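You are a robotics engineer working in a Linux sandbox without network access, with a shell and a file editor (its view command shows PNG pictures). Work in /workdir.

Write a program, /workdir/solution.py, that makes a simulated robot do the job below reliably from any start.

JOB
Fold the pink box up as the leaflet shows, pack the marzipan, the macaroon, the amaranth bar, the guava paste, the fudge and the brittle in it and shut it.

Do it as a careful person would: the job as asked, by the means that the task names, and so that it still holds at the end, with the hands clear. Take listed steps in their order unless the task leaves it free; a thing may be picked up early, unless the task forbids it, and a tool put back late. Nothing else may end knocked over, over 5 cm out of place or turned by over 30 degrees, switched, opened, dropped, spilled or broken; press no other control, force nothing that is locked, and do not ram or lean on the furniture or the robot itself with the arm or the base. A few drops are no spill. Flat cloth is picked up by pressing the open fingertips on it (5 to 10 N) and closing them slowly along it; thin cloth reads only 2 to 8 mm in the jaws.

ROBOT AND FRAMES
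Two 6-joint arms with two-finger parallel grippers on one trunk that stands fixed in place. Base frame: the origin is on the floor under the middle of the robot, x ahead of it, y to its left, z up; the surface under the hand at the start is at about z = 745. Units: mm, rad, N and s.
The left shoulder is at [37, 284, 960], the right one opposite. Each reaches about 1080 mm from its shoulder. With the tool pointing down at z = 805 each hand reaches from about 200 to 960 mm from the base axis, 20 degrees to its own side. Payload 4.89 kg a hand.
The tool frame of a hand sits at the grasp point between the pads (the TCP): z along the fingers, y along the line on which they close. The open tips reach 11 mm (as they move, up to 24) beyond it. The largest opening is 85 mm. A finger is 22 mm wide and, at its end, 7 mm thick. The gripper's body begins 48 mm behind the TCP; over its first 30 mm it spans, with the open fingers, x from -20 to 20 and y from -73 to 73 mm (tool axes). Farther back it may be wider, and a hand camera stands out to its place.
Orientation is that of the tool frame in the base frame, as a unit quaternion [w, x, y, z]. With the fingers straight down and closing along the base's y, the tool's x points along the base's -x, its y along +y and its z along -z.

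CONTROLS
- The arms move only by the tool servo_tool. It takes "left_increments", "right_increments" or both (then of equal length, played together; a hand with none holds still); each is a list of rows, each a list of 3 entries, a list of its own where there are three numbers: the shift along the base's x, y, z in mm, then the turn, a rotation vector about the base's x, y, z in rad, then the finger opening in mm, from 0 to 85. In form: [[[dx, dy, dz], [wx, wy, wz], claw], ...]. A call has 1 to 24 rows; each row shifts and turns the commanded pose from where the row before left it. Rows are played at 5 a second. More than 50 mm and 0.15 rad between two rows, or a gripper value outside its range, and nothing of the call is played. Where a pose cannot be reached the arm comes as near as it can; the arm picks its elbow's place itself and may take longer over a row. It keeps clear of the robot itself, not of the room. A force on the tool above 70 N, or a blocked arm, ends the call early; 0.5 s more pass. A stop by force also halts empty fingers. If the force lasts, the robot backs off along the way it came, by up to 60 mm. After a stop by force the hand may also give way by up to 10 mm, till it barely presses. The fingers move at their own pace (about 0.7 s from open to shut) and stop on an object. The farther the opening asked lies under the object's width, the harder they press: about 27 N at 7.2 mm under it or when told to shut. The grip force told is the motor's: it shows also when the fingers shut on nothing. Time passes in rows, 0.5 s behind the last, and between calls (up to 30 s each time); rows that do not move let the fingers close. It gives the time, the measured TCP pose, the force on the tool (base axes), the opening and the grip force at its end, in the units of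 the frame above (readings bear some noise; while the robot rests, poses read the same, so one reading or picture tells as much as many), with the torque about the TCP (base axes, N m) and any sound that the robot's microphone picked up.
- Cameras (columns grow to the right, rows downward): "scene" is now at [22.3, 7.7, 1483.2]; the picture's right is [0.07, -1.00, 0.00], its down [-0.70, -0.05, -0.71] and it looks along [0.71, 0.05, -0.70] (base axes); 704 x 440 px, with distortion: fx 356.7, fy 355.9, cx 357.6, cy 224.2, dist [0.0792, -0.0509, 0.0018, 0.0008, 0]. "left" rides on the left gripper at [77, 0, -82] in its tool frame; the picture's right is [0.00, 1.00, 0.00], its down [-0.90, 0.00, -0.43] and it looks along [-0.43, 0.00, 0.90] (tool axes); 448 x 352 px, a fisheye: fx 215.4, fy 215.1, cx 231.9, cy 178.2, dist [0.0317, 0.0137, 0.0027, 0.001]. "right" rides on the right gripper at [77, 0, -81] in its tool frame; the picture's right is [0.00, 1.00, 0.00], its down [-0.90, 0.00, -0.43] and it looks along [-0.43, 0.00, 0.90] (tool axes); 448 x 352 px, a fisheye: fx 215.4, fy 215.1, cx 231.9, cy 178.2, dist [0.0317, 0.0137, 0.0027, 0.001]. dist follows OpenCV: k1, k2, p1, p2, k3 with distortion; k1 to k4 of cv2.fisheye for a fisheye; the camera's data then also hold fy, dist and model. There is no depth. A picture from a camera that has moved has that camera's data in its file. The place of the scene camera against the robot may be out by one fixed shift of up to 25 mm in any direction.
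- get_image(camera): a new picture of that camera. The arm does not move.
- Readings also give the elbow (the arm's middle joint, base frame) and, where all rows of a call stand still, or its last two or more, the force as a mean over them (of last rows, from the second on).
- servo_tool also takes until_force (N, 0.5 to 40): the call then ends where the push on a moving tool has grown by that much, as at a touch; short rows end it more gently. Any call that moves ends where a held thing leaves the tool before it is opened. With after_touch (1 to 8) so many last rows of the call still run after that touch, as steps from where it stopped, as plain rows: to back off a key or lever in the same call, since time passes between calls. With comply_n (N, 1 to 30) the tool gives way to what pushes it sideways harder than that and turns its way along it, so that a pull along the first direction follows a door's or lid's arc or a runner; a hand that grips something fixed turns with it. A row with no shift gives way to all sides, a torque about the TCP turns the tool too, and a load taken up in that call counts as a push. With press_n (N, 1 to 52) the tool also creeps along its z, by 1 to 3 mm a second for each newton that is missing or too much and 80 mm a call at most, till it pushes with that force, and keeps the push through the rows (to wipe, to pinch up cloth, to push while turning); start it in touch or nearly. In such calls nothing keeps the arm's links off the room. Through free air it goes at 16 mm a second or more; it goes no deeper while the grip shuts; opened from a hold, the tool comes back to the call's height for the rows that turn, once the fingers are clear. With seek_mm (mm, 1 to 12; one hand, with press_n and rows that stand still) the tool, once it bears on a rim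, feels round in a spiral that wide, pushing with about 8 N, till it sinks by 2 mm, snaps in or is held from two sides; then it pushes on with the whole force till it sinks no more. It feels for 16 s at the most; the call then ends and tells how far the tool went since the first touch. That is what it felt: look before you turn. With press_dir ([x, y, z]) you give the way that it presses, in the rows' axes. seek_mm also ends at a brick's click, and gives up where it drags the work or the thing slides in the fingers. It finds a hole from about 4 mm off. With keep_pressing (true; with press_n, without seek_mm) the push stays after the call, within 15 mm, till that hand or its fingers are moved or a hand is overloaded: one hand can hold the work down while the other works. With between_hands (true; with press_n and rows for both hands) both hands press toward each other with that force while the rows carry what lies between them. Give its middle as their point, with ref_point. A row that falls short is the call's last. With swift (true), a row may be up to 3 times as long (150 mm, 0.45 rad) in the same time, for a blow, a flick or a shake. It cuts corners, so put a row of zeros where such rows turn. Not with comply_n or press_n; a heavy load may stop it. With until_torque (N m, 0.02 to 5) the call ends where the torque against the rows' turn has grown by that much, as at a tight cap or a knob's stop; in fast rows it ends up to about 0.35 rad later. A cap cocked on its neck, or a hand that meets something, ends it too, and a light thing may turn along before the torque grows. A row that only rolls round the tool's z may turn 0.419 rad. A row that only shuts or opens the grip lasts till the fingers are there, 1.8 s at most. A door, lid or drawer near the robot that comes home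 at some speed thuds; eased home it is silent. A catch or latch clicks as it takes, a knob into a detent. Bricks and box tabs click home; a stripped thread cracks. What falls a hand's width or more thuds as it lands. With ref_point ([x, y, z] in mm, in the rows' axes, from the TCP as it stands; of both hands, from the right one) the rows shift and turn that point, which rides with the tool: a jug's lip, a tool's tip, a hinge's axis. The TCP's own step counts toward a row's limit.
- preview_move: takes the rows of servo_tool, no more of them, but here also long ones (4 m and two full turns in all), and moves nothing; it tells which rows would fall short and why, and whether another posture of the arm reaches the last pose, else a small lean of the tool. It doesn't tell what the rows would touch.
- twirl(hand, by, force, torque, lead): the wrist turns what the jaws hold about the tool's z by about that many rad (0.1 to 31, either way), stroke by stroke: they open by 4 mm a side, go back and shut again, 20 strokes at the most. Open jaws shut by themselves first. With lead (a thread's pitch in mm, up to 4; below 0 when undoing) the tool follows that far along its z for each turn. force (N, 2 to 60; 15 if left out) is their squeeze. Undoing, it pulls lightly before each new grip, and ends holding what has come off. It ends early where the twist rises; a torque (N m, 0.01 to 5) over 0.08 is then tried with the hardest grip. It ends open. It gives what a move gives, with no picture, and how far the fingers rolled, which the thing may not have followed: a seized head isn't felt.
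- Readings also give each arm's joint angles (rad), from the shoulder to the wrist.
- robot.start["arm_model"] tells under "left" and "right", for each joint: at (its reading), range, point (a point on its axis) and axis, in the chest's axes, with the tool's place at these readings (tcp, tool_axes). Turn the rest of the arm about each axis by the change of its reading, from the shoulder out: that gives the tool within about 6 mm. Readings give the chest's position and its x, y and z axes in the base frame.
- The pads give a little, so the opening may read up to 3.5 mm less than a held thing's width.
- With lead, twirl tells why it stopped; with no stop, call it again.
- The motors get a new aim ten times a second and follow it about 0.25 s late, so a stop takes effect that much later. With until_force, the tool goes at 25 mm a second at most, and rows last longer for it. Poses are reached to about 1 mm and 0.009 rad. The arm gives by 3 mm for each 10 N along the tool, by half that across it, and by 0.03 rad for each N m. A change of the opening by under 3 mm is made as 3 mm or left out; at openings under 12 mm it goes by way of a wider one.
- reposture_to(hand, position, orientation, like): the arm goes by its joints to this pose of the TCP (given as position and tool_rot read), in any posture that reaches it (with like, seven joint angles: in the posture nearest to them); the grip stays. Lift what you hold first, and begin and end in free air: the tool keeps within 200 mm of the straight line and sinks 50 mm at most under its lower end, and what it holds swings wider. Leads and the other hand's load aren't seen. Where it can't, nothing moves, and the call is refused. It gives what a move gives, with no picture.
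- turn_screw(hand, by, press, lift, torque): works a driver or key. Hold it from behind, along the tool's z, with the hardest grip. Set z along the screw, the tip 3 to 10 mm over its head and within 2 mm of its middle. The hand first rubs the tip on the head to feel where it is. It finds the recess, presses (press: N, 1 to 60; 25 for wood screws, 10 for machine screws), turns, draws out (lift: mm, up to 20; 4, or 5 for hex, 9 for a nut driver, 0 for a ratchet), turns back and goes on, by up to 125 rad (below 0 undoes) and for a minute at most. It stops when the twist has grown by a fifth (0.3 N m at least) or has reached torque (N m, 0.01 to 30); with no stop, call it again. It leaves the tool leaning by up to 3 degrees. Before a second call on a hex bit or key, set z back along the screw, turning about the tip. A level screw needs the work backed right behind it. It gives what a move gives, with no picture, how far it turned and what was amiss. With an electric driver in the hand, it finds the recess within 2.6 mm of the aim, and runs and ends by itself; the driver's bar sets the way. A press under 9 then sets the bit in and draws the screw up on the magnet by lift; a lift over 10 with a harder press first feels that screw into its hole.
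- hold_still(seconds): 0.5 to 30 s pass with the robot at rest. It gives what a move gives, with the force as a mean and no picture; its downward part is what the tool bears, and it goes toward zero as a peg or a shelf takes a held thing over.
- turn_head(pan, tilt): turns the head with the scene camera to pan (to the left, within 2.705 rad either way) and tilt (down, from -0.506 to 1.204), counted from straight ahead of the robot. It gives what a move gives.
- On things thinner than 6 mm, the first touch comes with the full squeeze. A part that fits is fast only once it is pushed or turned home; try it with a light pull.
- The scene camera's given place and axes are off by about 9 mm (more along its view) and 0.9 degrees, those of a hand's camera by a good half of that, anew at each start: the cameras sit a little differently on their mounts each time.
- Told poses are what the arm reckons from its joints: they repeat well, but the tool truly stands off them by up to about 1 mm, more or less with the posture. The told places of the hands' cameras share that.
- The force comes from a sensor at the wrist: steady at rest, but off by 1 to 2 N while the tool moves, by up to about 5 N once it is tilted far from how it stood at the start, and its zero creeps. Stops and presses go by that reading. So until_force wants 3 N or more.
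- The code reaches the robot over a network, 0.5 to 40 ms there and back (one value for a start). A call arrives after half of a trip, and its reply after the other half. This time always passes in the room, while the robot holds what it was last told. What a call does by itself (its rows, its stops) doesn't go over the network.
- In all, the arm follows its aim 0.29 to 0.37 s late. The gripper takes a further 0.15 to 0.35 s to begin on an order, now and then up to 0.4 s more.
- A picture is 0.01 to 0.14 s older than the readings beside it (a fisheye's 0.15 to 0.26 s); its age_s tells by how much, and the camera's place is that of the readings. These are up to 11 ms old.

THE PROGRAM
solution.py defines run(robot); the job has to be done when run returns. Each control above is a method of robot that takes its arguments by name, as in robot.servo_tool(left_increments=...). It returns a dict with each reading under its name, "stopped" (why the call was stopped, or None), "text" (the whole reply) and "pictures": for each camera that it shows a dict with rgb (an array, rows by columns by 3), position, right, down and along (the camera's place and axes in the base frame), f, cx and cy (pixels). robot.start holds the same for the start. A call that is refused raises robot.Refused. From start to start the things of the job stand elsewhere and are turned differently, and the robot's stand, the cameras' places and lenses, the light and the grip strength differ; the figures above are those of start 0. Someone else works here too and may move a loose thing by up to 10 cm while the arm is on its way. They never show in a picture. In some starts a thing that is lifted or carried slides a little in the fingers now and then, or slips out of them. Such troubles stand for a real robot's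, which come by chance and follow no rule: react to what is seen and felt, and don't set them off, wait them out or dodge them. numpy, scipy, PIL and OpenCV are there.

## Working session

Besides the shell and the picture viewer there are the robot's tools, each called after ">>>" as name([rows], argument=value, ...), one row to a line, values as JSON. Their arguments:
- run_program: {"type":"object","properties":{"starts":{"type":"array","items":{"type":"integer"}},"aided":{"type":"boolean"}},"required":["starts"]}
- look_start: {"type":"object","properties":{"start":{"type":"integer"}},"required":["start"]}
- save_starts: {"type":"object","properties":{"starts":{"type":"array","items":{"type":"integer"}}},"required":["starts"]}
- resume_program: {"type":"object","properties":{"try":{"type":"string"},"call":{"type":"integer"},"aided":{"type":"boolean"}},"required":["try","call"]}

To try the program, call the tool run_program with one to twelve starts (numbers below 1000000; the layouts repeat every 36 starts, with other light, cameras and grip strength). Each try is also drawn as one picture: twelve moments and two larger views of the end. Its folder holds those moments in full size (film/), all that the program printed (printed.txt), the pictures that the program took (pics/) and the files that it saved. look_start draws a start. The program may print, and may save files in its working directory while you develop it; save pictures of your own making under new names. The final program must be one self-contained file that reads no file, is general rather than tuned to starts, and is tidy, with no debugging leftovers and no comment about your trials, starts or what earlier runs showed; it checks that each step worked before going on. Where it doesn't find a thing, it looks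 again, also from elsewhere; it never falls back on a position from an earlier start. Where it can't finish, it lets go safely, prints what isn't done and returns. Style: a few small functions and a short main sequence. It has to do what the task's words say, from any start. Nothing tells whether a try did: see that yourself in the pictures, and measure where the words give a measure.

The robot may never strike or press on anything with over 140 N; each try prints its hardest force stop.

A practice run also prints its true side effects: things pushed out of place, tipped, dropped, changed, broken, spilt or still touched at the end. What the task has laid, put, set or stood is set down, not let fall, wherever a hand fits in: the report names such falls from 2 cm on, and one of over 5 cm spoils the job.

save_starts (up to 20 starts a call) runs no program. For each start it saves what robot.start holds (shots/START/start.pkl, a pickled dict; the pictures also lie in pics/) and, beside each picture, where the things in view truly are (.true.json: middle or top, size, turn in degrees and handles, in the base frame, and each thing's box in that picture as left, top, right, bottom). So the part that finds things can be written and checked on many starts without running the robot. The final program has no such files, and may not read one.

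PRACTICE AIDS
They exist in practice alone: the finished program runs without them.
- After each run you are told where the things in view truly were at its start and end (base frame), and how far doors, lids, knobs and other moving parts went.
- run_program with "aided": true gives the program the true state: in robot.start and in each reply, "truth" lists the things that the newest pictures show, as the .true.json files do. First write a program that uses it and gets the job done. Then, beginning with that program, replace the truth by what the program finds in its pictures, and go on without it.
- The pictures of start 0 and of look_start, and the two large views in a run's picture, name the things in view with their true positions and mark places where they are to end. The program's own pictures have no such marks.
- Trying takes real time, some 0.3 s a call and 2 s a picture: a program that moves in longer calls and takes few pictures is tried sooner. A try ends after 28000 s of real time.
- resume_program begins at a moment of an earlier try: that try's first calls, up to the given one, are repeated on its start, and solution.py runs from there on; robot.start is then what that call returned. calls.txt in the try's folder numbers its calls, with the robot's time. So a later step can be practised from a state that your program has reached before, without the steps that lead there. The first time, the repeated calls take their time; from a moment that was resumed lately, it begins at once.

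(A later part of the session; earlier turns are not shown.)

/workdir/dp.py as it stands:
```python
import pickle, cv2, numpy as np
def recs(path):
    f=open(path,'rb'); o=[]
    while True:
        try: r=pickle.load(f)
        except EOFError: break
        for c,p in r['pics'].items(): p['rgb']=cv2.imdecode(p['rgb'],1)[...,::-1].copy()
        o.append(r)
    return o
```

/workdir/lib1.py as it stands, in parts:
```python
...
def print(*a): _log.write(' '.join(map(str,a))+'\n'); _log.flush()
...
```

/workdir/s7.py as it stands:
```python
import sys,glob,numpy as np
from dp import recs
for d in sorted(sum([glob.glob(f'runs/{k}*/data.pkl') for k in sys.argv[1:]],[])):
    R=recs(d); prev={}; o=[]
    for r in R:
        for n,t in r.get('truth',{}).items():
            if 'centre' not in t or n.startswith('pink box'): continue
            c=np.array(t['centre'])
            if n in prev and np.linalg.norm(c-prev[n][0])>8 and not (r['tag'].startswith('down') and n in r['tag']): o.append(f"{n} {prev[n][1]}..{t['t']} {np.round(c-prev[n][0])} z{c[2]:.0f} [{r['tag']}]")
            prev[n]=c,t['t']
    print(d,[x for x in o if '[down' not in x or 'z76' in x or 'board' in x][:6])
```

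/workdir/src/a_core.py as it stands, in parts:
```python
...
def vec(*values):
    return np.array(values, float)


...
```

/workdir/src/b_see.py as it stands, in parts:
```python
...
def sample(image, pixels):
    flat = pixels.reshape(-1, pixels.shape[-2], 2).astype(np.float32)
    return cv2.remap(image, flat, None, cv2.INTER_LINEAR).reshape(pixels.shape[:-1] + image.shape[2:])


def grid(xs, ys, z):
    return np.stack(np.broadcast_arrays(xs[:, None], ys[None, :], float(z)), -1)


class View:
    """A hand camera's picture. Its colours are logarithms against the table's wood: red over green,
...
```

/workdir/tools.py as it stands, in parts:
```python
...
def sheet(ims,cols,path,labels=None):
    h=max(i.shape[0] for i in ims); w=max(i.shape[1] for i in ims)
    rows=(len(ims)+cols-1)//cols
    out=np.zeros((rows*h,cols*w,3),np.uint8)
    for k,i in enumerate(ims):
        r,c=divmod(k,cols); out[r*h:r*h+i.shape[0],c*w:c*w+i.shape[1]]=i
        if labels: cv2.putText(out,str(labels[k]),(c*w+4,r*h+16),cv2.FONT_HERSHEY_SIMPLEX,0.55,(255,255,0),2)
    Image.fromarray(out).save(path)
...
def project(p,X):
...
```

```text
truly, at the start (base frame, mm): pink box middle [752.0, 199.0, 746.0], turned -8.0 degrees; marzipan middle [749.0, -82.0, 762.0], turned 1.0 degrees; pink box inside top [752.0, 201.0, 748.0], turned -8.0 degrees; macaroon middle [745.0, -153.0, 764.0], turned -6.0 degrees; amaranth bar middle [827.0, -86.0, 763.0], turned 3.0 degrees; guava paste middle [823.0, -158.0, 763.0], turned 1.0 degrees; fudge middle [904.0, -90.0, 763.0], turned -6.0 degrees; brittle middle [901.0, -162.0, 762.0], turned 3.0 degrees; pink box left side middle [636.0, 216.0, 746.0], turned to 0.0 degrees (shut 90.0, open 0.0); pink box left back ear middle [654.0, 336.0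, 746.0], turned to 0.0 degrees (shut 90.0, open 0.0); pink box left front ear middle [619.0, 95.0, 746.0], turned to -0.0 degrees (shut 90.0, open 0.0); pink box back wall middle [770.0, 320.0, 746.0], turned to -0.0 degrees (shut 90.0, open 0.0); pink box front wall middle [734.0, 79.0, 746.0], turned to -0.0 degrees (shut 90.0, open 0.0); pink box left lid wing middle [682.0, 454.0, 746.0], turned to 0.0 degrees (shut 90.0, open 0.0); pink box wall top middle [730.0, 51.0, 746.0], turned to -0.0 degrees (shut 90.0, open 0.0); pink box inner wall middle [726.0, 23.0, 746.0], turned to 0.0 degrees (shut 90.0, open 0.0)
truly, at the end (base frame, mm): pink box middle [710.0, 177.0, 746.0], turned 17.0 degrees; pink box wall top middle [737.0, 88.0, 796.0], turned to 93.1 degrees (shut 90.0, open 0.0); pink box front wall middle [738.0, 84.0, 772.0], turned to 89.4 degrees (shut 90.0, open 0.0); pink box lid flap middle [735.0, 96.0, 778.0], turned to 87.7 degrees (shut 90.0, open 0.0); pink box inner wall middle [736.0, 91.0, 772.0], turned to 86.1 degrees (shut 90.0, open 0.0); sweets board middle [825.0, -122.0, 749.0], turned -93.0 degrees; pink box lid middle [708.0, 184.0, 798.0], turned to 91.8 degrees (shut 90.0, open 0.0); pink box left lid wing middle [627.0, 155.0, 778.0], turned to 94.9 degrees (shut 90.0, open 0.0); pink box left side middle [622.0, 150.0, 772.0], turned to 89.6 degrees (shut 90.0, open 0.0); pink box right side middle [797.0, 204.0, 772.0], turned to 89.6 degrees (shut 90.0, open 0.0); pink box back wall middle [681.0, 270.0, 772.0], turned to 87.4 degrees (shut 90.0, open 0.0); box leaflet middle [1132.0, 159.0, 878.0], turned -93.0 degrees; teal t-shirt middle [976.0, -362.0, 781.0], its own corners (two of the hem, then the upper outer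 ends) [[981.0, -441.0, 750.0], [972.0, -369.0, 750.0], [1074.0, -313.0, 750.0], [899.0, -417.0, 750.0]], the middle of its top edge [999.0, -278.0, 754.0], 21% lying open
truly, parts that move: pink box left side turns from 90 (shut) to 0 (open) degrees: 0 at the start, 0 to 137.7 on the way, 89.6 at the end; pink box left back ear turns from 90 (shut) to 0 (open) degrees: 0 at the start, -6.4 to 162.1 on the way, 88.8 at the end; pink box left front ear turns from 90 (shut) to 0 (open) degrees: -0 at the start, -6.4 to 158.6 on the way, 89.6 at the end; pink box back wall turns from 90 (shut) to 0 (open) degrees: -0 at the start, -0.1 to 87.4 on the way, 87.4 at the end; pink box front wall turns from 90 (shut) to 0 (open) degrees: -0 at the start, -0 to 91.4 on the way, 89.4 at the end; pink box left lid wing turns from 90 (shut) to 0 (open) degrees: 0 at the start, 0 to 169.9 on the way, 94.9 at the end; pink box wall top turns from 90 (shut) to 0 (open) degrees: -0 at the start, -0.1 to 96.9 on the way, 93.1 at the end; pink box inner wall turns from 90 (shut) to 0 (open) degrees: 0 at the start, 0 to 108.9 on the way, 86.1 at the end
The box is folded, packed and shut.

start 50: the program ran to its end; ended at 204 s after 126 calls; force stops 0; side effects: none; picture: runs/032_start50/film.png
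truly, at the start (base frame, mm): pink box middle [779.0, 206.0, 746.0], turned -3.0 degrees; marzipan middle [780.0, -182.0, 762.0], turned 174.0 degrees; pink box inside top [779.0, 208.0, 748.0], turned -3.0 degrees; macaroon middle [792.0, -111.0, 764.0], turned 167.0 degrees; amaranth bar middle [703.0, -168.0, 763.0], turned 176.0 degrees; guava paste middle [715.0, -97.0, 763.0], turned 174.0 degrees; fudge middle [626.0, -154.0, 763.0], turned 167.0 degrees; brittle middle [639.0, -83.0, 762.0], turned 176.0 degrees; pink box left side middle [663.0, 212.0, 746.0], turned to 0.0 degrees (shut 90.0, open 0.0); pink box left front ear middle [657.0, 90.0, 746.0], turned to -0.0 degrees (shut 90.0, open 0.0); sweets board middle [709.0, -133.0, 749.0], turned 80.0 degrees; pink box left back ear middle [669.0, 333.0, 746.0], turned to 0.0 degrees (shut 90.0, open 0.0); pink box front wall middle [773.0, 85.0, 746.0], turned to -0.0 degrees (shut 90.0, open 0.0); pink box wall top middle [772.0, 56.0, 746.0], turned to -0.0 degrees (shut 90.0, open 0.0); pink box inner wall middle [770.0, 29.0, 746.0], turned to 0.0 degrees (shut 90.0, open 0.0); pink box back wall middle [785.0, 328.0, 746.0], turned to -0.0 degrees (shut 90.0, open 0.0)
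truly, at the end (base frame, mm): pink box middle [733.0, 204.0, 746.0], turned -14.0 degrees; marzipan middle [780.0, -182.0, 762.0], turned 174.0 degrees; pink box inside top [734.0, 206.0, 748.0], turned -14.0 degrees; macaroon middle [792.0, -111.0, 764.0], turned 167.0 degrees; amaranth bar middle [703.0, -168.0, 763.0], turned 176.0 degrees; guava paste middle [715.0, -97.0, 763.0], turned 174.0 degrees; fudge middle [626.0, -154.0, 763.0], turned 167.0 degrees; brittle middle [639.0, -83.0, 762.0], turned 176.0 degrees; pink box left back ear middle [666.0, 318.0, 784.0], turned to 87.9 degrees (shut 90.0, open 0.0); pink box left side middle [626.0, 231.0, 763.0], turned to 40.5 degrees (shut 90.0, open 0.0); pink box left front ear middle [621.0, 133.0, 785.0], turned to 84.1 degrees (shut 90.0, open 0.0); pink box back wall middle [762.0, 322.0, 747.0], turned to 0.0 degrees (shut 90.0, open 0.0); pink box right back ear middle [822.0, 280.0, 776.0], turned to 86.6 degrees (shut 90.0, open 0.0); pink box left lid wing middle [687.0, 464.0, 747.0], turned to 1.4 degrees (shut 90.0, open 0.0); pink box front wall middle [704.0, 86.0, 747.0], turned to 0.0 degrees (shut 90.0, open 0.0); pink box right side middle [826.0, 181.0, 771.0], turned to 79.7 degrees (shut 90.0, open 0.0)
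truly, parts that move: pink box left side turns from 90 (shut) to 0 (open) degrees: 0 at the start, 0 to 137.6 on the way, 40.5 at the end; pink box left front ear turns from 90 (shut) to 0 (open) degrees: -0 at the start, -6.3 to 159.4 on the way, 84.1 at the end; pink box left back ear turns from 90 (shut) to 0 (open) degrees: 0 at the start, -6.2 to 160.3 on the way, 87.9 at the end; pink box front wall turns from 90 (shut) to 0 (open) degrees: -0 at the start, -0 to 0.3 on the way, 0 at the end; pink box wall top turns from 90 (shut) to 0 (open) degrees: -0 at the start, -0.1 to 0.1 on the way, -0.1 at the end; pink box inner wall turns from 90 (shut) to 0 (open) degrees: 0 at the start, 0 to 0.2 on the way, 0.1 at the end; pink box back wall turns from 90 (shut) to 0 (open) degrees: -0 at the start, -0 to 4.3 on the way, 0 at the end; pink box right side turns from 90 (shut) to 0 (open) degrees: 0 at the start, 0 to 138.2 on the way, 79.7 at the end
Not done (the box is not to be seen): folding the front wall, folding the back wall, folding the wings and the flap, packing the sweets, shutting the lid

start 52: the program ran to its end; ended at 581 s after 325 calls; force stops 0; side effects: none; picture: runs/032_start52/film.png
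truly, at the start (base frame, mm): pink box middle [792.0, 310.0, 746.0], turned -30.0 degrees; marzipan middle [724.0, -7.0, 762.0], turned 12.0 degrees; pink box inside top [793.0, 311.0, 748.0], turned -30.0 degrees; macaroon middle [734.0, -78.0, 764.0], turned 5.0 degrees; amaranth bar middle [801.0, 5.0, 763.0], turned 14.0 degrees; guava paste middle [811.0, -67.0, 763.0], turned 12.0 degrees; fudge middle [878.0, 16.0, 763.0], turned 5.0 degrees; brittle middle [889.0, -55.0, 762.0], turned 14.0 degrees; pink box left side middle [691.0, 368.0, 746.0], turned to 0.0 degrees (shut 90.0, open 0.0); pink box left front ear middle [629.0, 263.0, 746.0], turned to -0.0 degrees (shut 90.0, open 0.0); sweets board middle [806.0, -31.0, 749.0], turned -82.0 degrees; pink box left back ear middle [752.0, 473.0, 746.0], turned to 0.0 degrees (shut 90.0, open 0.0); pink box front wall middle [730.0, 205.0, 746.0], turned to -0.0 degrees (shut 90.0, open 0.0); pink box wall top middle [716.0, 180.0, 746.0], turned to -0.0 degrees (shut 90.0, open 0.0); pink box inner wall middle [702.0, 156.0, 746.0], turned to 0.0 degrees (shut 90.0, open 0.0); teal t-shirt middle [976.0, -262.0, 781.0], its own corners (two of the hem, then the upper outer ends) [[981.0, -341.0, 750.0], [972.0, -269.0, 750.0], [1074.0, -213.0, 750.0], [899.0, -317.0, 750.0]], the middle of its top edge [999.0, -178.0, 754.0], 21% lying open
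truly, at the end (base frame, mm): pink box middle [706.0, 196.0, 746.0], turned 17.0 degrees; pink box wall top middle [734.0, 107.0, 796.0], turned to 92.6 degrees (shut 90.0, open 0.0); pink box front wall middle [735.0, 104.0, 772.0], turned to 89.4 degrees (shut 90.0, open 0.0); pink box lid flap middle [732.0, 115.0, 779.0], turned to 88.0 degrees (shut 90.0, open 0.0); pink box inner wall middle [733.0, 111.0, 772.0], turned to 86.6 degrees (shut 90.0, open 0.0); sweets board middle [806.0, -31.0, 749.0], turned -82.0 degrees; pink box lid middle [704.0, 203.0, 798.0], turned to 91.5 degrees (shut 90.0, open 0.0); pink box left lid wing middle [623.0, 174.0, 779.0], turned to 92.0 degrees (shut 90.0, open 0.0); pink box left side middle [619.0, 169.0, 772.0], turned to 90.0 degrees (shut 90.0, open 0.0); pink box right side middle [794.0, 224.0, 772.0], turned to 89.5 degrees (shut 90.0, open 0.0); pink box back wall middle [677.0, 290.0, 772.0], turned to 87.4 degrees (shut 90.0, open 0.0); teal t-shirt middle [976.0, -262.0, 781.0], its own corners (two of the hem, then the upper outer ends) [[981.0, -341.0, 750.0], [972.0, -269.0, 750.0], [1074.0, -213.0, 750.0], [899.0, -317.0, 750.0]], the middle of its top edge [999.0, -178.0, 754.0], 21% lying open; washing tray middle [985.0, -265.0, 775.0], turned 0.0 degrees
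truly, parts that move: pink box left side turns from 90 (shut) to 0 (open) degrees: 0 at the start, 0 to 139.3 on the way, 90 at the end; pink box left front ear turns from 90 (shut) to 0 (open) degrees: -0 at the start, -9.8 to 159 on the way, 89.6 at the end; pink box left back ear turns from 90 (shut) to 0 (open) degrees: 0 at the start, -9.8 to 161.8 on the way, 85.2 at the end; pink box front wall turns from 90 (shut) to 0 (open) degrees: -0 at the start, -0 to 91.4 on the way, 89.4 at the end; pink box wall top turns from 90 (shut) to 0 (open) degrees: -0 at the start, -0.1 to 95.6 on the way, 92.6 at the end; pink box inner wall turns from 90 (shut) to 0 (open) degrees: 0 at the start, 0 to 108.9 on the way, 86.6 at the end; pink box right front ear turns from 90 (shut) to 0 (open) degrees: -0 at the start, -4.5 to 158.4 on the way, 89.6 at the end; pink box right side turns from 90 (shut) to 0 (open) degrees: 0 at the start, 0 to 136.7 on the way, 89.5 at the end
The box is folded, packed and shut.

start 53: the program ran to its end; ended at 602 s after 319 calls; force stops 0; side effects: none; picture: runs/032_start53/film.png
truly, at the start (base frame, mm): pink box middle [739.0, 234.0, 746.0], turned 5.0 degrees; marzipan middle [780.0, -165.0, 762.0], turned 10.0 degrees; pink box inside top [739.0, 236.0, 748.0], turned 5.0 degrees; macaroon middle [787.0, -237.0, 764.0], turned 3.0 degrees; amaranth bar middle [857.0, -157.0, 763.0], turned 12.0 degrees; guava paste middle [865.0, -229.0, 763.0], turned 10.0 degrees; fudge middle [935.0, -149.0, 763.0], turned 3.0 degrees; brittle middle [942.0, -221.0, 762.0], turned 12.0 degrees; pink box back wall middle [729.0, 355.0, 746.0], turned to -0.0 degrees (shut 90.0, open 0.0); pink box left back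 ear middle [613.0, 345.0, 746.0], turned to 0.0 degrees (shut 90.0, open 0.0); pink box left side middle [623.0, 224.0, 746.0], turned to 0.0 degrees (shut 90.0, open 0.0); pink box right back ear middle [845.0, 364.0, 746.0], turned to 0.0 degrees (shut 90.0, open 0.0); pink box lid middle [719.0, 471.0, 746.0], turned to 0.0 degrees (shut 90.0, open 0.0); pink box left lid wing middle [613.0, 466.0, 746.0], turned to 0.0 degrees (shut 90.0, open 0.0); pink box right side middle [855.0, 244.0, 746.0], turned to 0.0 degrees (shut 90.0, open 0.0); pink box front wall middle [749.0, 113.0, 746.0], turned to -0.0 degrees (shut 90.0, open 0.0)
truly, at the end (base frame, mm): pink box middle [710.0, 175.0, 746.0], turned 17.0 degrees; pink box wall top middle [737.0, 86.0, 796.0], turned to 92.8 degrees (shut 90.0, open 0.0); pink box front wall middle [738.0, 83.0, 772.0], turned to 89.4 degrees (shut 90.0, open 0.0); pink box lid flap middle [735.0, 94.0, 779.0], turned to 87.9 degrees (shut 90.0, open 0.0); pink box inner wall middle [736.0, 90.0, 772.0], turned to 86.3 degrees (shut 90.0, open 0.0); pink box lid middle [708.0, 182.0, 798.0], turned to 91.6 degrees (shut 90.0, open 0.0); pink box left lid wing middle [627.0, 154.0, 779.0], turned to 93.6 degrees (shut 90.0, open 0.0); pink box left side middle [622.0, 149.0, 772.0], turned to 89.5 degrees (shut 90.0, open 0.0); sweets board middle [861.0, -193.0, 749.0], turned -84.0 degrees; pink box right side middle [798.0, 202.0, 772.0], turned to 89.5 degrees (shut 90.0, open 0.0); pink box back wall middle [682.0, 269.0, 772.0], turned to 87.4 degrees (shut 90.0, open 0.0); box leaflet middle [1088.0, 136.0, 878.0], turned -100.0 degrees
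truly, parts that move: pink box back wall turns from 90 (shut) to 0 (open) degrees: -0 at the start, -0.3 to 87.4 on the way, 87.4 at the end; pink box left back ear turns from 90 (shut) to 0 (open) degrees: 0 at the start, -8 to 163.9 on the way, 85.5 at the end; pink box left side turns from 90 (shut) to 0 (open) degrees: 0 at the start, 0 to 138.5 on the way, 89.5 at the end; pink box right back ear turns from 90 (shut) to 0 (open) degrees: 0 at the start, -4.6 to 163.4 on the way, 85.7 at the end; pink box lid turns from 90 (shut) to 0 (open) degrees: 0 at the start, -0.7 to 91.6 on the way, 91.6 at the end; pink box left lid wing turns from 90 (shut) to 0 (open) degrees: 0 at the start, 0 to 164.2 on the way, 93.6 at the end; pink box right side turns from 90 (shut) to 0 (open) degrees: 0 at the start, 0 to 136.8 on the way, 89.5 at the end; pink box front wall turns from 90 (shut) to 0 (open) degrees: -0 at the start, -0 to 91.3 on the way, 89.4 at the end
The box is folded, packed and shut.

start 54: the program ran to its end; ended at 582 s after 339 calls; force stops 0; side effects: none; picture: runs/032_start54/film.png
truly, at the start (base frame, mm): pink box middle [755.0, 228.0, 746.0], turned 5.0 degrees; marzipan middle [940.0, -172.0, 762.0], turned -178.0 degrees; pink box inside top [755.0, 230.0, 748.0], turned 5.0 degrees; macaroon middle [943.0, -101.0, 764.0], turned 175.0 degrees; amaranth bar middle [862.0, -170.0, 763.0], turned -176.0 degrees; guava paste middle [865.0, -98.0, 763.0], turned -178.0 degrees; fudge middle [784.0, -167.0, 763.0], turned 175.0 degrees; brittle middle [787.0, -95.0, 762.0], turned -176.0 degrees; pink box left side middle [639.0, 218.0, 746.0], turned to 0.0 degrees (shut 90.0, open 0.0); pink box left front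 ear middle [649.0, 96.0, 746.0], turned to -0.0 degrees (shut 90.0, open 0.0); sweets board middle [863.0, -134.0, 749.0], turned 88.0 degrees; pink box left back ear middle [629.0, 339.0, 746.0], turned to 0.0 degrees (shut 90.0, open 0.0); pink box front wall middle [765.0, 107.0, 746.0], turned to -0.0 degrees (shut 90.0, open 0.0); pink box inner wall middle [770.0, 51.0, 746.0], turned to 0.0 degrees (shut 90.0, open 0.0); pink box wall top middle [768.0, 78.0, 746.0], turned to -0.0 degrees (shut 90.0, open 0.0); pink box back wall middle [745.0, 349.0, 746.0], turned to -0.0 degrees (shut 90.0, open 0.0)
truly, at the end (base frame, mm): pink box middle [709.0, 170.0, 746.0], turned 18.0 degrees; marzipan middle [761.0, 133.0, 756.0], turned -173.0 degrees; pink box inside top [709.0, 172.0, 748.0], turned 18.0 degrees; macaroon middle [681.0, 139.0, 758.0], turned 170.0 degrees; amaranth bar middle [742.0, 186.0, 757.0], turned -164.0 degrees; guava paste middle [729.0, 18.0, 754.0], turned -165.0 degrees; fudge middle [784.0, -167.0, 763.0], turned 175.0 degrees; brittle middle [787.0, -95.0, 762.0], turned -176.0 degrees; pink box wall top middle [738.0, 81.0, 797.0], turned to 90.4 degrees (shut 90.0, open 0.0); pink box lid flap middle [622.0, 446.0, 884.0], turned to 84.4 degrees (shut 90.0, open 0.0); pink box front wall middle [739.0, 78.0, 772.0], turned to 89.4 degrees (shut 90.0, open 0.0); pink box inner wall middle [736.0, 85.0, 772.0], turned to 88.7 degrees (shut 90.0, open 0.0); pink box left side middle [622.0, 143.0, 772.0], turned to 89.4 degrees (shut 90.0, open 0.0); pink box lid middle [644.0, 379.0, 819.0], turned to -0.7 degrees (shut 90.0, open 0.0); pink box right lid wing middle [728.0, 398.0, 837.0], turned to 92.6 degrees (shut 90.0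, open 0.0); pink box left lid wing middle [565.0, 347.0, 837.0], turned to 97.0 degrees (shut 90.0, open 0.0)
truly, parts that move: pink box left side turns from 90 (shut) to 0 (open) degrees: 0 at the start, 0 to 137.9 on the way, 89.4 at the end; pink box left front ear turns from 90 (shut) to 0 (open) degrees: -0 at the start, -6.9 to 160.1 on the way, 89.6 at the end; pink box left back ear turns from 90 (shut) to 0 (open) degrees: 0 at the start, -6.8 to 161.1 on the way, 89.6 at the end; pink box front wall turns from 90 (shut) to 0 (open) degrees: -0 at the start, -0 to 91.7 on the way, 89.4 at the end; pink box inner wall turns from 90 (shut) to 0 (open) degrees: 0 at the start, -0.1 to 121.7 on the way, 88.7 at the end; pink box wall top turns from 90 (shut) to 0 (open) degrees: -0 at the start, -0.2 to 94.3 on the way, 90.4 at the end; pink box back wall turns from 90 (shut) to 0 (open) degrees: -0 at the start, -0.2 to 31.4 on the way, 31.3 at the end; pink box right side turns from 90 (shut) to 0 (open) degrees: 0 at the start, 0 to 138.2 on the way, 89.4 at the end
Not done (the guava paste does not stay in the fingers): packing the sweets, shutting the lid

start 55: the program ran to its end; ended at 551 s after 295 calls; force stops 0; side effects: none; picture: runs/032_start55/film.png
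truly, at the start (base frame, mm): pink box middle [835.0, 201.0, 746.0], turned -8.0 degrees; marzipan middle [813.0, -61.0, 762.0], turned -1.0 degrees; pink box inside top [836.0, 202.0, 748.0], turned -8.0 degrees; macaroon middle [806.0, -133.0, 764.0], turned -8.0 degrees; amaranth bar middle [891.0, -69.0, 763.0], turned 1.0 degrees; guava paste middle [884.0, -140.0, 763.0], turned -1.0 degrees; fudge middle [968.0, -76.0, 763.0], turned -8.0 degrees; brittle middle [962.0, -147.0, 762.0], turned 1.0 degrees; pink box left side middle [720.0, 217.0, 746.0], turned to 0.0 degrees (shut 90.0, open 0.0); pink box left front ear middle [703.0, 96.0, 746.0], turned to -0.0 degrees (shut 90.0, open 0.0); pink box left back ear middle [737.0, 337.0, 746.0], turned to 0.0 degrees (shut 90.0, open 0.0); pink box front wall middle [818.0, 80.0, 746.0], turned to -0.0 degrees (shut 90.0, open 0.0); pink box back wall middle [852.0, 321.0, 746.0], turned to -0.0 degrees (shut 90.0, open 0.0); pink box wall top middle [814.0, 52.0, 746.0], turned to -0.0 degrees (shut 90.0, open 0.0); pink box inner wall middle [811.0, 24.0, 746.0], turned to 0.0 degrees (shut 90.0, open 0.0); pink box left lid wing middle [764.0, 455.0, 746.0], turned to 0.0 degrees (shut 90.0, open 0.0)
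truly, at the end (base frame, mm): pink box middle [753.0, 175.0, 746.0], turned 23.0 degrees; pink box wall top middle [789.0, 88.0, 796.0], turned to 94.8 degrees (shut 90.0, open 0.0); pink box front wall middle [790.0, 85.0, 772.0], turned to 89.5 degrees (shut 90.0, open 0.0); pink box lid flap middle [786.0, 96.0, 779.0], turned to 87.9 degrees (shut 90.0, open 0.0); pink box inner wall middle [788.0, 92.0, 771.0], turned to 84.4 degrees (shut 90.0, open 0.0); sweets board middle [887.0, -104.0, 749.0], turned -95.0 degrees; pink box lid middle [750.0, 181.0, 798.0], turned to 91.6 degrees (shut 90.0, open 0.0); pink box left lid wing middle [672.0, 145.0, 778.0], turned to 92.6 degrees (shut 90.0, open 0.0); pink box left side middle [669.0, 140.0, 772.0], turned to 90.0 degrees (shut 90.0, open 0.0); pink box right side middle [838.0, 210.0, 772.0], turned to 89.8 degrees (shut 90.0, open 0.0); pink box back wall middle [716.0, 265.0, 772.0], turned to 87.4 degrees (shut 90.0, open 0.0); box leaflet middle [1183.0, 78.0, 878.0], turned -94.0 degrees; teal t-shirt middle [1026.0, -362.0, 781.0], its own corners (two of the hem, then the upper outer ends) [[1031.0, -441.0, 750.0], [1022.0, -369.0, 750.0], [1124.0, -313.0, 750.0], [949.0, -417.0, 750.0]], the middle of its top edge [1049.0, -278.0, 754.0], 21% lying open; washing tray middle [1035.0, -365.0, 775.0], turned 0.0 degrees
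truly, parts that move: pink box left side turns from 90 (shut) to 0 (open) degrees: 0 at the start, 0 to 138.9 on the way, 90 at the end; pink box left front ear turns from 90 (shut) to 0 (open) degrees: -0 at the start, -8.9 to 158.3 on the way, 89.6 at the end; pink box left back ear turns from 90 (shut) to 0 (open) degrees: 0 at the start, -8.9 to 162.4 on the way, 85.5 at the end; pink box front wall turns from 90 (shut) to 0 (open) degrees: -0 at the start, -0 to 91.4 on the way, 89.5 at the end; pink box back wall turns from 90 (shut) to 0 (open) degrees: -0 at the start, -0.2 to 87.4 on the way, 87.4 at the end; pink box wall top turns from 90 (shut) to 0 (open) degrees: -0 at the start, -0.1 to 96.8 on the way, 94.8 at the end; pink box inner wall turns from 90 (shut) to 0 (open) degrees: 0 at the start, 0 to 108.2 on the way, 84.4 at the end; pink box left lid wing turns from 90 (shut) to 0 (open) degrees: 0 at the start, 0 to 165.5 on the way, 92.6 at the end
The box is folded, packed and shut.
```

```bash
cd /workdir; ./lg 32 | cut -c1-420
```

```text
== 37 L1 t=633.9 drags 5 locks 2 qu (0.83, '61.8') qmin (0.76, '489.1') | The box is folded, packed and shut.
    edge 580; 465.0 touched 0.3784324638438781; 510.6 touched 0.1504900344454736; 560.8 touched 4.685434769882734
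   at  marz [38 -54 11] maca [-30 -50 13] amar [36 3 12] guav [-33 2 12] fudg [37 59 12] brit [-36 59 11]
    grips 39.0/12.6 42.2/17.9 33.9/18.5 29.1/2.5 28.2/19.2 32.0/19.2
== 40 L4 t=411.8 drags 2 locks 1 qu (0.67, '47.9') qmin (0.67, '411.8') | Not done (the marzipan is not to be seen): packing the sweets, shutting the lid
    edge 580; 411.8 err[ 2.8  6.  -0.3]

    grips 
== 43 L7 t=649.3 drags 3 locks 2 qu (0.8, '46.3') qmin (0.61, '532.3') | The box is folded, packed and shut.
    edge 580; 470.0 LOST amaranth bar; 470.0 touched 8.333775161959883; 532.3 touched 1.4274087873488277
   at  marz [38 -39 11] maca [-33 -43 13] amar [33 2 12] guav [-40 4 12] fudg [36 55 12] brit [-19 58 11]
    grips 39.6/9.9 42.3/18.4 30.4/0.0 28.3/0.0 27.1/0.0 34.0/16.0 29.7/2.1 28.1/16.7 32.4/18.3
== 45 L9 t=549.0 drags 2 locks 1 qu (0.69, '32.9') qmin (0.48, '431.0') | The box is folded, packed and shut.
    edge 630
   at  marz [41 -51 11] maca [-30 -48 13] amar [36 4 12] guav [-35 3 12] fudg [40 57 12] brit [-35 59 11]
    grips 39.4/9.8 42.8/18.9 34.0/18.6 28.9/3.3 27.9/19.6 32.0/19.0
== 46 L10 t=608.6 drags 3 locks 3 qu (0.48, '46.3') qmin (0.79, '441.2') | The box is folded, packed and shut.
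    edge 580
   at  marz [38 -52 11] maca [-32 -46 13] amar [39 4 12] guav [-35 4 12] fudg [38 58 12] brit [-36 60 11]
    grips 39.6/8.7 42.9/17.8 34.4/17.6 30.7/0.6 29.2/1.8 28.1/17.8 31.8/17.8
== 47 L11 t=580.6 drags 3 locks 1 qu (0.57, '12.7') qmin (0.81, '437.0') | The box is folded, packed and shut.
    edge 580
   at  marz [38 -52 11] maca [-29 -47 13] amar [41 4 12] guav [-32 3 12] fudg [36 58 12] brit [-33 58 11]
    grips 39.2/11.1 42.4/18.4 34.0/18.6 29.2/2.1 28.0/19.0 32.0/18.8
== 50 L14 t=197.0 drags 3 locks 0 qu (0.59, '46.7') qmin (0.26, '194.9') |  done (the box is not to be seen): folding the front wall, folding the back wall, folding the wings and the flap, packing the sweets, shutting the lid
    edge 580; 177.7 FAILED raise_front; 184.0 ev-0.70 {'front': 39, ('side', -1): ; 189.6 FAILED raise_front; 192.8 err[-43.1   4.5   2.8]; 194.9 err[-44.2   5.4   4.5]; 197.0 err[-42.2   7.6   0.5]

    grips 
== 52 L16 t=581.0 drags 2 locks 1 qu (0.54, '34.1') qmin (0.73, '389.6') | The box is folded, packed and shut.
    edge 580; 409.0 LOST macaroon; 494.5 LOST fudge
   at  marz [41 -50 11] maca [-30 -48 13] amar [39 3 12] guav [-33 3 12] fudg [39 56 12] brit [-34 57 11]
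    grips 40.0/9.1 39.2/0.1 37.2/0.0 36.4/0.1 42.4/17.5 34.0/18.1 30.4/1.2 28.0/18.3 28.0/18.7 32.0/17.0
== 53 L17 t=601.7 drags 3 locks 2 qu (0.85, '47.9') qmin (0.79, '435.0') | The box is folded, packed and shut.
    edge 582; 159.2 ev-0.42 {('ear', 1, -1): 86}
   at  marz [37 -52 11] maca [-32 -48 13] amar [36 3 12] guav [-34 3 12] fudg [37 59 12] brit [-33 59 11]
    grips 39.6/8.5 42.3/18.1 33.9/18.6 30.3/1.2 27.9/18.9 32.1/18.8
== 54 L18 t=488.8 drags 3 locks 2 qu (0.61, '58.0') qmin (0.75, '443.8') | Not done (the guava paste does not stay in the fingers): packing the sweets, shutting the lid
    edge 582; 488.8 LOST guava paste; 488.8 LOST guava paste; 488.8 LOST guava paste; 488.8 LOST guava paste; 488.8 LOST guava paste
   at  marz [41 -52 11] maca [-34 -26 13] amar [37 4 12]
    grips 39.3/12.7 42.4/16.5 34.0/17.3 30.0/0.2 28.3/1.1 29.6/0.6 27.9/1.4
== 55 L19 t=550.6 drags 2 locks 1 qu (0.77, '45.1') qmin (0.61, '410.0') | The box is folded, packed and shut.
    edge 630; 429.8 touched 2.314049040350559
   at  marz [41 -48 11] maca [-29 -49 13] amar [37 4 12] guav [-33 2 12] fudg [38 57 12] brit [-33 57 11]
    grips 39.1/11.6 42.4/16.7 34.0/16.4 28.8/2.7 28.3/17.2 31.9/16.9
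== 56 L20 t=607.3 drags 3 locks 1 qu (0.49, '3.9') qmin (0.74, '434.6') | The box is folded, packed and shut.
    edge 582; 478.8 LOST guava paste
   at  marz [42 -51 11] maca [-26 -46 13] amar [40 4 12] guav [-13 3 12] fudg [41 58 12] brit [-29 58 11]
    grips 39.5/8.1 42.8/18.2 34.4/18.1 30.0/0.0 27.9/0.1 27.2/0.1 30.0/1.7 28.3/18.1 31.9/17.8
```

```bash
cd /workdir; for s in 40 54; do echo == $s; (grep -m2 sweets runs/032_start$s/log.txt; sed -n '/twisted/,$p' runs/032_start$s/log.txt | grep -v "joints allow" | tail -n +16 | tail -42) | cut -c1-170; done; echo == 50; sed -n '/^\[14[0-9]/,$p' runs/032_start50/log.txt | grep -v "joints allow"| cut -c1-200
```

```text
== 40
   sweets  | maca 0.31 e1 | amar 0.16 e2 | guav 0.50 e1 | fudg 0.21 e2 | brit 0.30 e2
   sweets  | maca 0.36 e1 | amar 0.24 e3 | guav 0.53 e1 | fudg 0.32 e2 | brit 0.38 e2
[404.4] LOOK [706.1 169.1  18.3] q0.88 err [0.1 0.1 0.3] box 706 169 y18 fw=89 iw=90 lfe=90 ls=89 rbe=87 rfe=90 rs=89 wt=89 
   evidence 0.93 {('flap', 0): 84, 'back': 29}
   ASTRAY right [ 0.5 -0.1 -8.8]
[411.8] LOOK [708.8 174.   17.7] q0.67 err [ 2.8  6.  -0.3] box 706 168 y18 fw=89 iw=90 lfe=90 ls=89 lf=80 rfe=90 rs=89 wt=89 
   sweets  | maca 0.44 e4 | amar 0.27 e0 | guav 0.47 e3 | fudg 0.15 e21 | brit 0.37 e4
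   sweets  | maca 0.50 e8 | amar 0.27 e4 | guav 0.46 e7 | fudg 0.23 e27 | brit 0.02 e17
   sweets 
   sweets  | maca 0.26 e1 | amar 0.10 e2 | guav 0.47 e1 | brit 0.27 e2
   sweets  | maca 0.59 e6 | amar 0.25 e22 | guav 0.46 e8 | fudg 0.37 e28 | brit 0.29 e17
   sweets 
   sweets  | maca 0.57 e6 | amar 0.13 e23 | guav 0.49 e6 | fudg 0.14 e27 | brit 0.30 e14
   sweets  | marz 0.02 e4 | amar 0.14 e23 | guav 0.13 e92
   sweets 
   sweets  | maca 0.67 e4 | amar 0.28 e1 | guav 0.52 e6 | fudg 0.15 e27 | brit 0.28 e33
   sweets  | marz 0.04 e1 | maca 0.54 e5 | amar 0.21 e20 | guav 0.41 e15 | fudg 0.16 e27 | brit 0.17 e30
   sweets  | marz 0.04 e3 | maca 0.62 e9 | amar 0.13 e24 | guav 0.36 e19 | fudg 0.26 e28
   sweets 
   sweets  | maca 0.69 e4 | amar 0.24 e0 | guav 0.47 e19 | fudg 0.23 e29 | brit 0.23 e30
== 54
   sweets  | marz 0.56 e11 | maca 0.46 e13 | amar 0.41 e9 | guav 0.44 e12 | fudg 0.58 e9 | brit 0.34 e9
   sweets  | marz 0.67 e6 | maca 0.46 e7 | amar 0.43 e4 | guav 0.46 e5 | fudg 0.50 e4 | brit 0.41 e3
[414.5] LOOK [709.7 167.3  17. ] q0.87 err [ 0.7 -2.7 -1. ] box 709 170 y18 fw=89 iw=89 lfe=90 ls=89 rbe=86 rfe=90 rs=89 wt=90 
   evidence 0.89 {('flap', 0): 84, 'back': 29}
   ASTRAY right [ 0.2  0.5 -9.5]
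[422.0] LOOK [707.1 173.8  15.4] q0.77 err [-1.9  3.8 -1.6] box 709 170 y17 fw=89 iw=89 lfe=90 ls=89 lf=84 rfe=90 rs=89 wt=90 
   sweets  | marz 0.64 e0 | maca 0.66 e1 | amar 0.54 e3 | guav 0.46 e2
   grip marzipan 39.3 12.7
[439.5] down marzipan |r [37 -26 11] F[-1 0 0] g39 box 709 170 y17 fw=89 iw=89 lfe=90 ls=89 rbe=86 rfe=90 rs=89 wt=90 
[443.8] LOOK [706.6 172.8  15.2] q0.75 err [-2.4  2.8 -1.8] box 709 170 y17 fw=89 iw=89 lfe=90 ls=89 lf=84 rfe=90 rs=89 wt=90 
   at  marz [38 -26 11]
   sweets  | maca 0.55 e1 | amar 0.15 e4 | guav 0.62 e2 | brit 0.01 e174
   grip macaroon 42.4 16.5
[459.9] down macaroon |r [-34 -26 11] F[0 -1 -1] g42 box 709 170 y17 fw=89 iw=89 lbe=90 lfe=90 ls=89 lf=84 rfe=90 wt=90 
[464.7] LOOK [708.3 172.6  15.7] q0.80 err [-0.7  2.6 -1.3] box 709 170 y17 fw=89 iw=89 lfe=90 ls=89 lf=84 rfe=90 rs=89 wt=90 
   at  marz [36 -25 11] maca [-36 -26 13]
   sweets  | amar 0.36 e2 | guav 0.57 e2 | fudg 0.60 e4 | brit 0.49 e1
   grip amaranth bar 34.0 17.3
[484.0] down amaranth bar |r [38 4 12] F[0 0 -1] g34 box 709 170 y18 bw=31 fw=89 iw=89 ls=89 rbe=86 rfe=90 rs=89 wt=90 
[488.8] LOOK [707.2 172.4  15.5] q0.80 err [-1.8  2.4 -2.5] box 709 170 y18 fw=89 iw=89 lfe=90 ls=89 lf=84 rfe=90 rs=89 wt=90 
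   at  marz [41 -52 11] maca [-34 -26 13] amar [37 4 12]
   sweets  | guav 0.71 e1 | fudg 0.69 e3 | brit 0.55 e3
   STOPPED stopped in row 1 (right hand): the held thing left the tool; the commanded pose is now the
   grip guava paste 30.0 0.2
   grip guava paste 28.3 1.1
   LOST guava paste
   sweets  | guav 0.66 e1 | fudg 0.62 e4 | brit 0.44 e3
   grip guava paste 29.6 0.6
   grip guava paste 27.9 1.4
   STOPPED stopped in row 8 (right hand): the held thing left the tool; the commanded pose is now the
   LOST guava paste
   sweets  | fudg 0.47 e4 | brit 0.48 e3
   sweets  | guav 0.19 e2 z0 | fudg 0.69 e3 | brit 0.43 e1
   sweets  | fudg 0.29 e6 | brit 0.35 e4
   sweets 
   sweets  | guav 0.16 e1 z0 | brit 0.49 e4
   STOPPED stopped in row 2 (right hand): the force on the tool changed by as much as was asked; the 
   LOST guava paste
   sweets  | guav 0.28 e1 z0 | brit 0.42 e6
   STOPPED stopped in row 2 (right hand): the force on the tool changed by as much as was asked; the 
   LOST guava paste
   sweets  | guav 0.18 e1 z0 | brit 0.31 e4
   STOPPED stopped in row 2 (right hand): the force on the tool changed by as much as was asked; the 
   LOST guava paste
== 50
[140.7] LOOK [688.6 215.3 -13.6] q0.96 err [-1.4  0.3 -0.6] box 690 215 y-13 lbe=88 rbe=87 
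[149.1] hold |l [0 35 7] F[-9 -4 32] g0 box 690 215 y-13 lbe=88 ls=80 rbe=87 rs=80 
[151.3] LOOK [689.5 215.5 -13.6] q0.97 err [-0.5  0.5 -0.6] box 690 215 y-13 lbe=88 ls=80 rbe=87 rs=80 
   STOPPED stopped in row 22 (right hand): the held thing left the tool; the commanded pose is now th
[157.9] ear over |r [84 -67 18] F[5 -1 -2] g17 box 690 215 y-14 lbe=88 ls=79 rbe=87 rfe=159 rs=92 
[161.2] LOOK [687.9 216.  -14.2] q0.98 err [-2.1  1.  -0.2] box 690 215 y-14 lbe=88 ls=79 rbe=87 rfe=87 rs=80 
   evidence 0.90 {('ear', 1, -1): 86}
[167.0] ear over |r [-84 -68 18] F[1 -1 -2] g17 box 691 215 y-14 lbe=88 lfe=159 ls=87 rbe=87 rs=80 
[170.1] LOOK [689.7 216.1 -14.1] q0.96 err [-1.3  1.1 -0.1] box 691 215 y-14 lbe=88 lfe=84 ls=80 rbe=87 rfe=87 rs=80 
   evidence 0.88 {('ear', -1, -1): 86}
   ASTRAY left [-0.7  0.1 -4.4]
[177.7] side grip |l [-91 35 16] F[0 0 0] g0 box 690 213 y-15 lbe=88 lfe=84 ls=54 rfe=87 
   FAILED raise_front
[184.0] LOOK [687.9 211.5 -15.5] q0.85 err [-1.1 -1.5 -0.5] box 689 213 y-15 lbe=88 lfe=84 ls=56 rfe=87 
   evidence -0.70 {'front': 39, ('side', -1): 90}
[189.6] side grip |l [-92 34 16] F[0 0 2] g0 box 733 205 y-14 z766 t12 bw=3 lbe=88 lfe=84 ls=25 rfe=87 
   FAILED raise_front
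[192.8] LOOK [689.9 209.5 -11.2] q0.34 err [-43.1   4.5   2.8] box 733 205 y-14 z761 t9 bw=2 lbe=88 lfe=84 ls=23 rfe=87 
[194.9] LOOK [689.8 210.4  -9.5] q0.26 err [-44.2   5.4   4.5] box 734 205 y-14 z759 t8 bw=2 lbe=88 lfe=84 ls=21 
[197.0] LOOK [691.8 211.6 -13.5] q0.34 err [-42.2   7.6   0.5] box 734 204 y-14 z756 t6 lbe=88 lfe=84 ls=19 rbe=87 rs=80 
```

```bash
cd /workdir; for s in 43 52 56; do echo == $s; grep -B3 -A4 LOST runs/032_start$s/log.txt | cut -c1-150; done; tail -8 runs/032_start43/log.txt | cut -c1-200; python s7.py 032 | cut -c1-300
```

```text
== 43
   grip amaranth bar 30.4 0.0
   grip amaranth bar 28.3 0.0
   grip amaranth bar 27.1 0.0
   LOST amaranth bar
   sweets  | amar 0.50 e0 | guav 0.54 e4 | fudg 0.60 e4 | brit 0.24 e4
   sweets  | amar 0.39 e0 | guav 0.48 e2 | fudg 0.36 e4 | brit 0.20 e32
   sweets  | amar 0.33 e5 | guav 0.12 e17 | fudg 0.21 e28
   sweets 
== 52
   grip macaroon 39.2 0.1
   grip macaroon 37.2 0.0
   grip macaroon 36.4 0.1
   LOST macaroon
   sweets  | maca 0.53 e4 | amar 0.45 e3 | guav 0.55 e3 | fudg 0.16 e30
   grip macaroon 42.4 17.5
[443.0] down macaroon |r [-35 -27 10] F[-1 -1 1] g42 box 707 193 y18 fw=89 iw=86 lbe=85 lfe=90 ls=90 rfe=90 rs=90 wt=93 
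[447.3] LOOK [704.  194.2  16.6] q0.77 err [-3.   1.2 -1.4] box 707 193 y18 fw=89 iw=86 lfe=90 ls=90 lf=84 rfe=90 rs=90 wt=93 
--
   sweets  | fudg 0.66 e2 | brit 0.27 e3
   grip fudge 28.0 18.3
   STOPPED stopped in row 2 (right hand): the held thing left the tool; the commanded pose is now the
   LOST fudge
   sweets  | fudg 0.75 e1 | brit 0.18 e3
   grip fudge 28.0 18.7
[525.6] down fudge |r [38 58 13] F[-1 -1 3] g28 box 707 193 y18 bw=30 iw=86 lbe=85 ls=90 lf=84 rbe=86 rs=90 wt=93 
[531.1] LOOK [704.2 194.6  16.7] q0.80 err [-2.8  1.6 -1.3] box 707 193 y18 fw=89 iw=86 lfe=90 ls=90 lf=84 rfe=90 rs=90 wt=93 
== 56
   grip guava paste 30.0 0.0
   grip guava paste 27.9 0.1
   grip guava paste 27.2 0.1
   LOST guava paste
   sweets  | guav 0.47 e4 | fudg 0.53 e5 | brit 0.41 e4
   sweets  | guav 0.33 e3 | fudg 0.50 e6 | brit 0.36 e4
   sweets  | guav 0.21 e1 | fudg 0.50 e3 | brit 0.32 e4
   sweets  | fudg 0.50 e4
[619.5] LOOK [712.1 174.6  17.9] q0.82 err [ 1.1  3.6 -0.1] box 711 171 y18 fw=89 iw=88 lfe=90 ls=89 lf=83 rfe=90 rs=89 wt=91 
   at  marz [38 -39 11] maca [-33 -43 13] amar [33 2 12] guav [-40 4 12] fudg [36 55 12] brit [-19 58 11]
[629.8] shut 164 |l [0 -48 97] F[1 0 1] g0 |r [-20 -105 25] F[0 0 1] g0 box 710 176 y18 fw=89 iw=88 lfe=90 lid=73 lf=83 rfe=90 rlw=95 wt=91 
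[633.2] tucked |l [0 -48 97] F[0 1 1] g0 |r [-20 -79 69] F[1 -2 1] g0 box 710 176 y18 fw=89 iw=88 lfe=90 lid=74 lf=112 rfe=90 rlw=95 wt=91 
[635.7] out |l [0 -52 82] F[0 1 1] g0 |r [-20 -125 69] F[0 -1 1] g0 box 710 176 y17 fw=89 iw=88 lfe=90 lid=80 lf=95 rfe=90 rlw=95 wt=91 
[638.0] pressed |l [0 -55 49] F[1 0 3] g0 |r [-20 -125 70] F[0 0 1] g0 box 710 176 y17 fw=89 iw=88 lfe=90 lid=92 lf=89 rfe=90 rlw=95 wt=91 
[649.3] LOOK [711.2 176.   17.7] q0.99 err [1.2 0.  0.7] box 710 176 y17 fw=89 iw=88 lfe=90 lid=92 lf=88 rfe=90 wt=91 
   evidence 0.91 {'back': 90, 'lid': 91}
runs/032_start37/data.pkl []
runs/032_start40/data.pkl []
runs/032_start43/data.pkl ['amaranth bar None..None [-64. -25.   0.] z763 [down macaroon]']
runs/032_start45/data.pkl []
runs/032_start46/data.pkl []
runs/032_start47/data.pkl []
runs/032_start50/data.pkl []
runs/032_start52/data.pkl ['macaroon None..None [19. 25.  0.] z764 [down marzipan]', 'fudge None..None [-15.   7.   0.] z763 [down guava paste]']
runs/032_start53/data.pkl []
runs/032_start54/data.pkl []
runs/032_start55/data.pkl []
runs/032_start56/data.pkl ['guava paste None..None [-37.  47.   0.] z763 [down amaranth bar]']
```

```bash
cd /workdir; cat > s10.py <<'EOF'
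import sys, numpy as np, cv2
from dp import recs
from tools import sheet, up
ims=[];lab=[]
def add(run,ts,h):
    R=recs(f'runs/{run}/data.pkl')
    for t in ts:
        r=min((r for r in R if h in r['pics']),key=lambda r:abs(r['t']-t)); ims.append(r['pics'][h]['rgb']); lab.append(f"{run[9:]} {r['t']}")
for a in sys.argv[1:]:
    run,h,ts=a.split(':'); add(run,map(float,ts.split(',')),{'l':'left','r':'right'}[h])
sheet(ims,4,'/tmp/a.png',lab)
EOF
python s10.py 032_start40:r:2,416,418 032_start50:r:170,184 032_start54:r:582 032_start43:r:649 032_start47:r:581; ls runs/032_start43/film
```

```text
00_0s.png
01_29s.png
02_67s.png
03_95s.png
04_123s.png
05_157s.png
06_210s.png
07_260s.png
08_330s.png
09_413s.png
10_539s.png
11_649s.png
```

View /tmp/a.png

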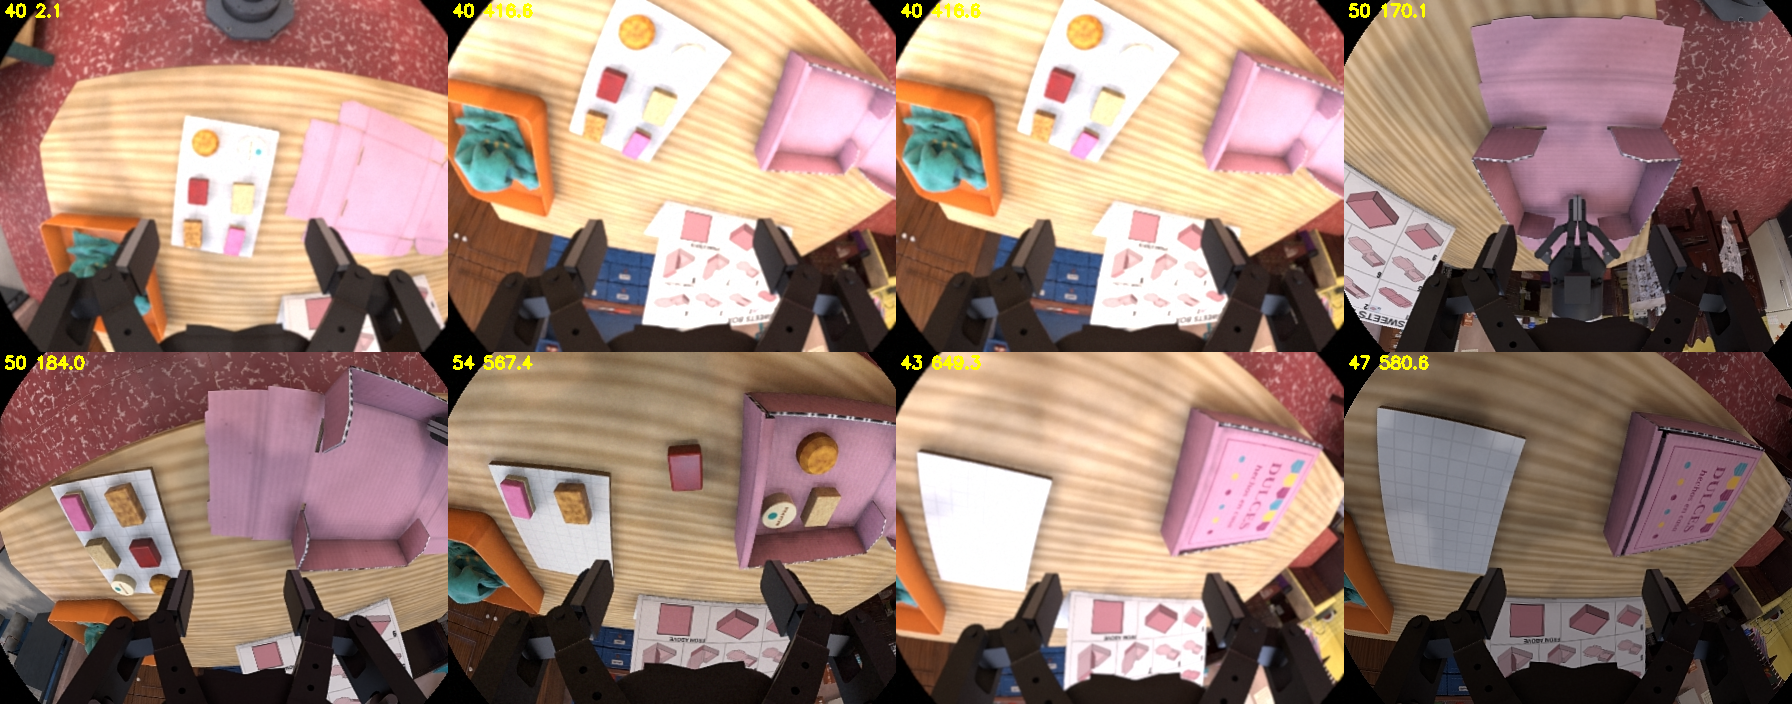

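```bash
cd /workdir; cat > s11.py <<'EOF'
import sys, numpy as np, cv2
from dp import recs
from tools import sheet, up
from v9 import *
R=recs('runs/032_start40/data.pkl'); m=R[-1]['state']['mounts']; ims=[];lab=[]
c=vec(719,-69,770)
for r in R:
    for h,p in r['pics'].items():
        v=View(p,m[h],[],580); u=v.project(c)
        if 15<u[0]<433 and 5<u[1]<340 and sample(v.clear,u[None,None])[0,0]>.9:
            P=grid(np.arange(-45,45,.6)+c[0],np.arange(-45,45,.6)+c[1],c[2]); im=sample(np.ascontiguousarray(p['rgb']),v.project(P))
            ims.append(np.vstack([im,np.uint8(np.clip((im.astype(float)-195)*4.25,0,255))])); lab.append(f"{h[0]} {r['t']}")
print(len(ims)); sheet(ims[:36],12,'/tmp/a.png',lab)
EOF
python s11.py; python - <<'EOF'
from PIL import Image
import glob
print(glob.glob('/workdir/runs/032_start40/pics/*')[:5])
EOF
```

```text
52
['/workdir/runs/032_start40/pics/294_right.json', '/workdir/runs/032_start40/pics/136_right.png', '/workdir/runs/032_start40/pics/088_left.png', '/workdir/runs/032_start40/pics/083_left.json', '/workdir/runs/032_start40/pics/283_right.json']
```

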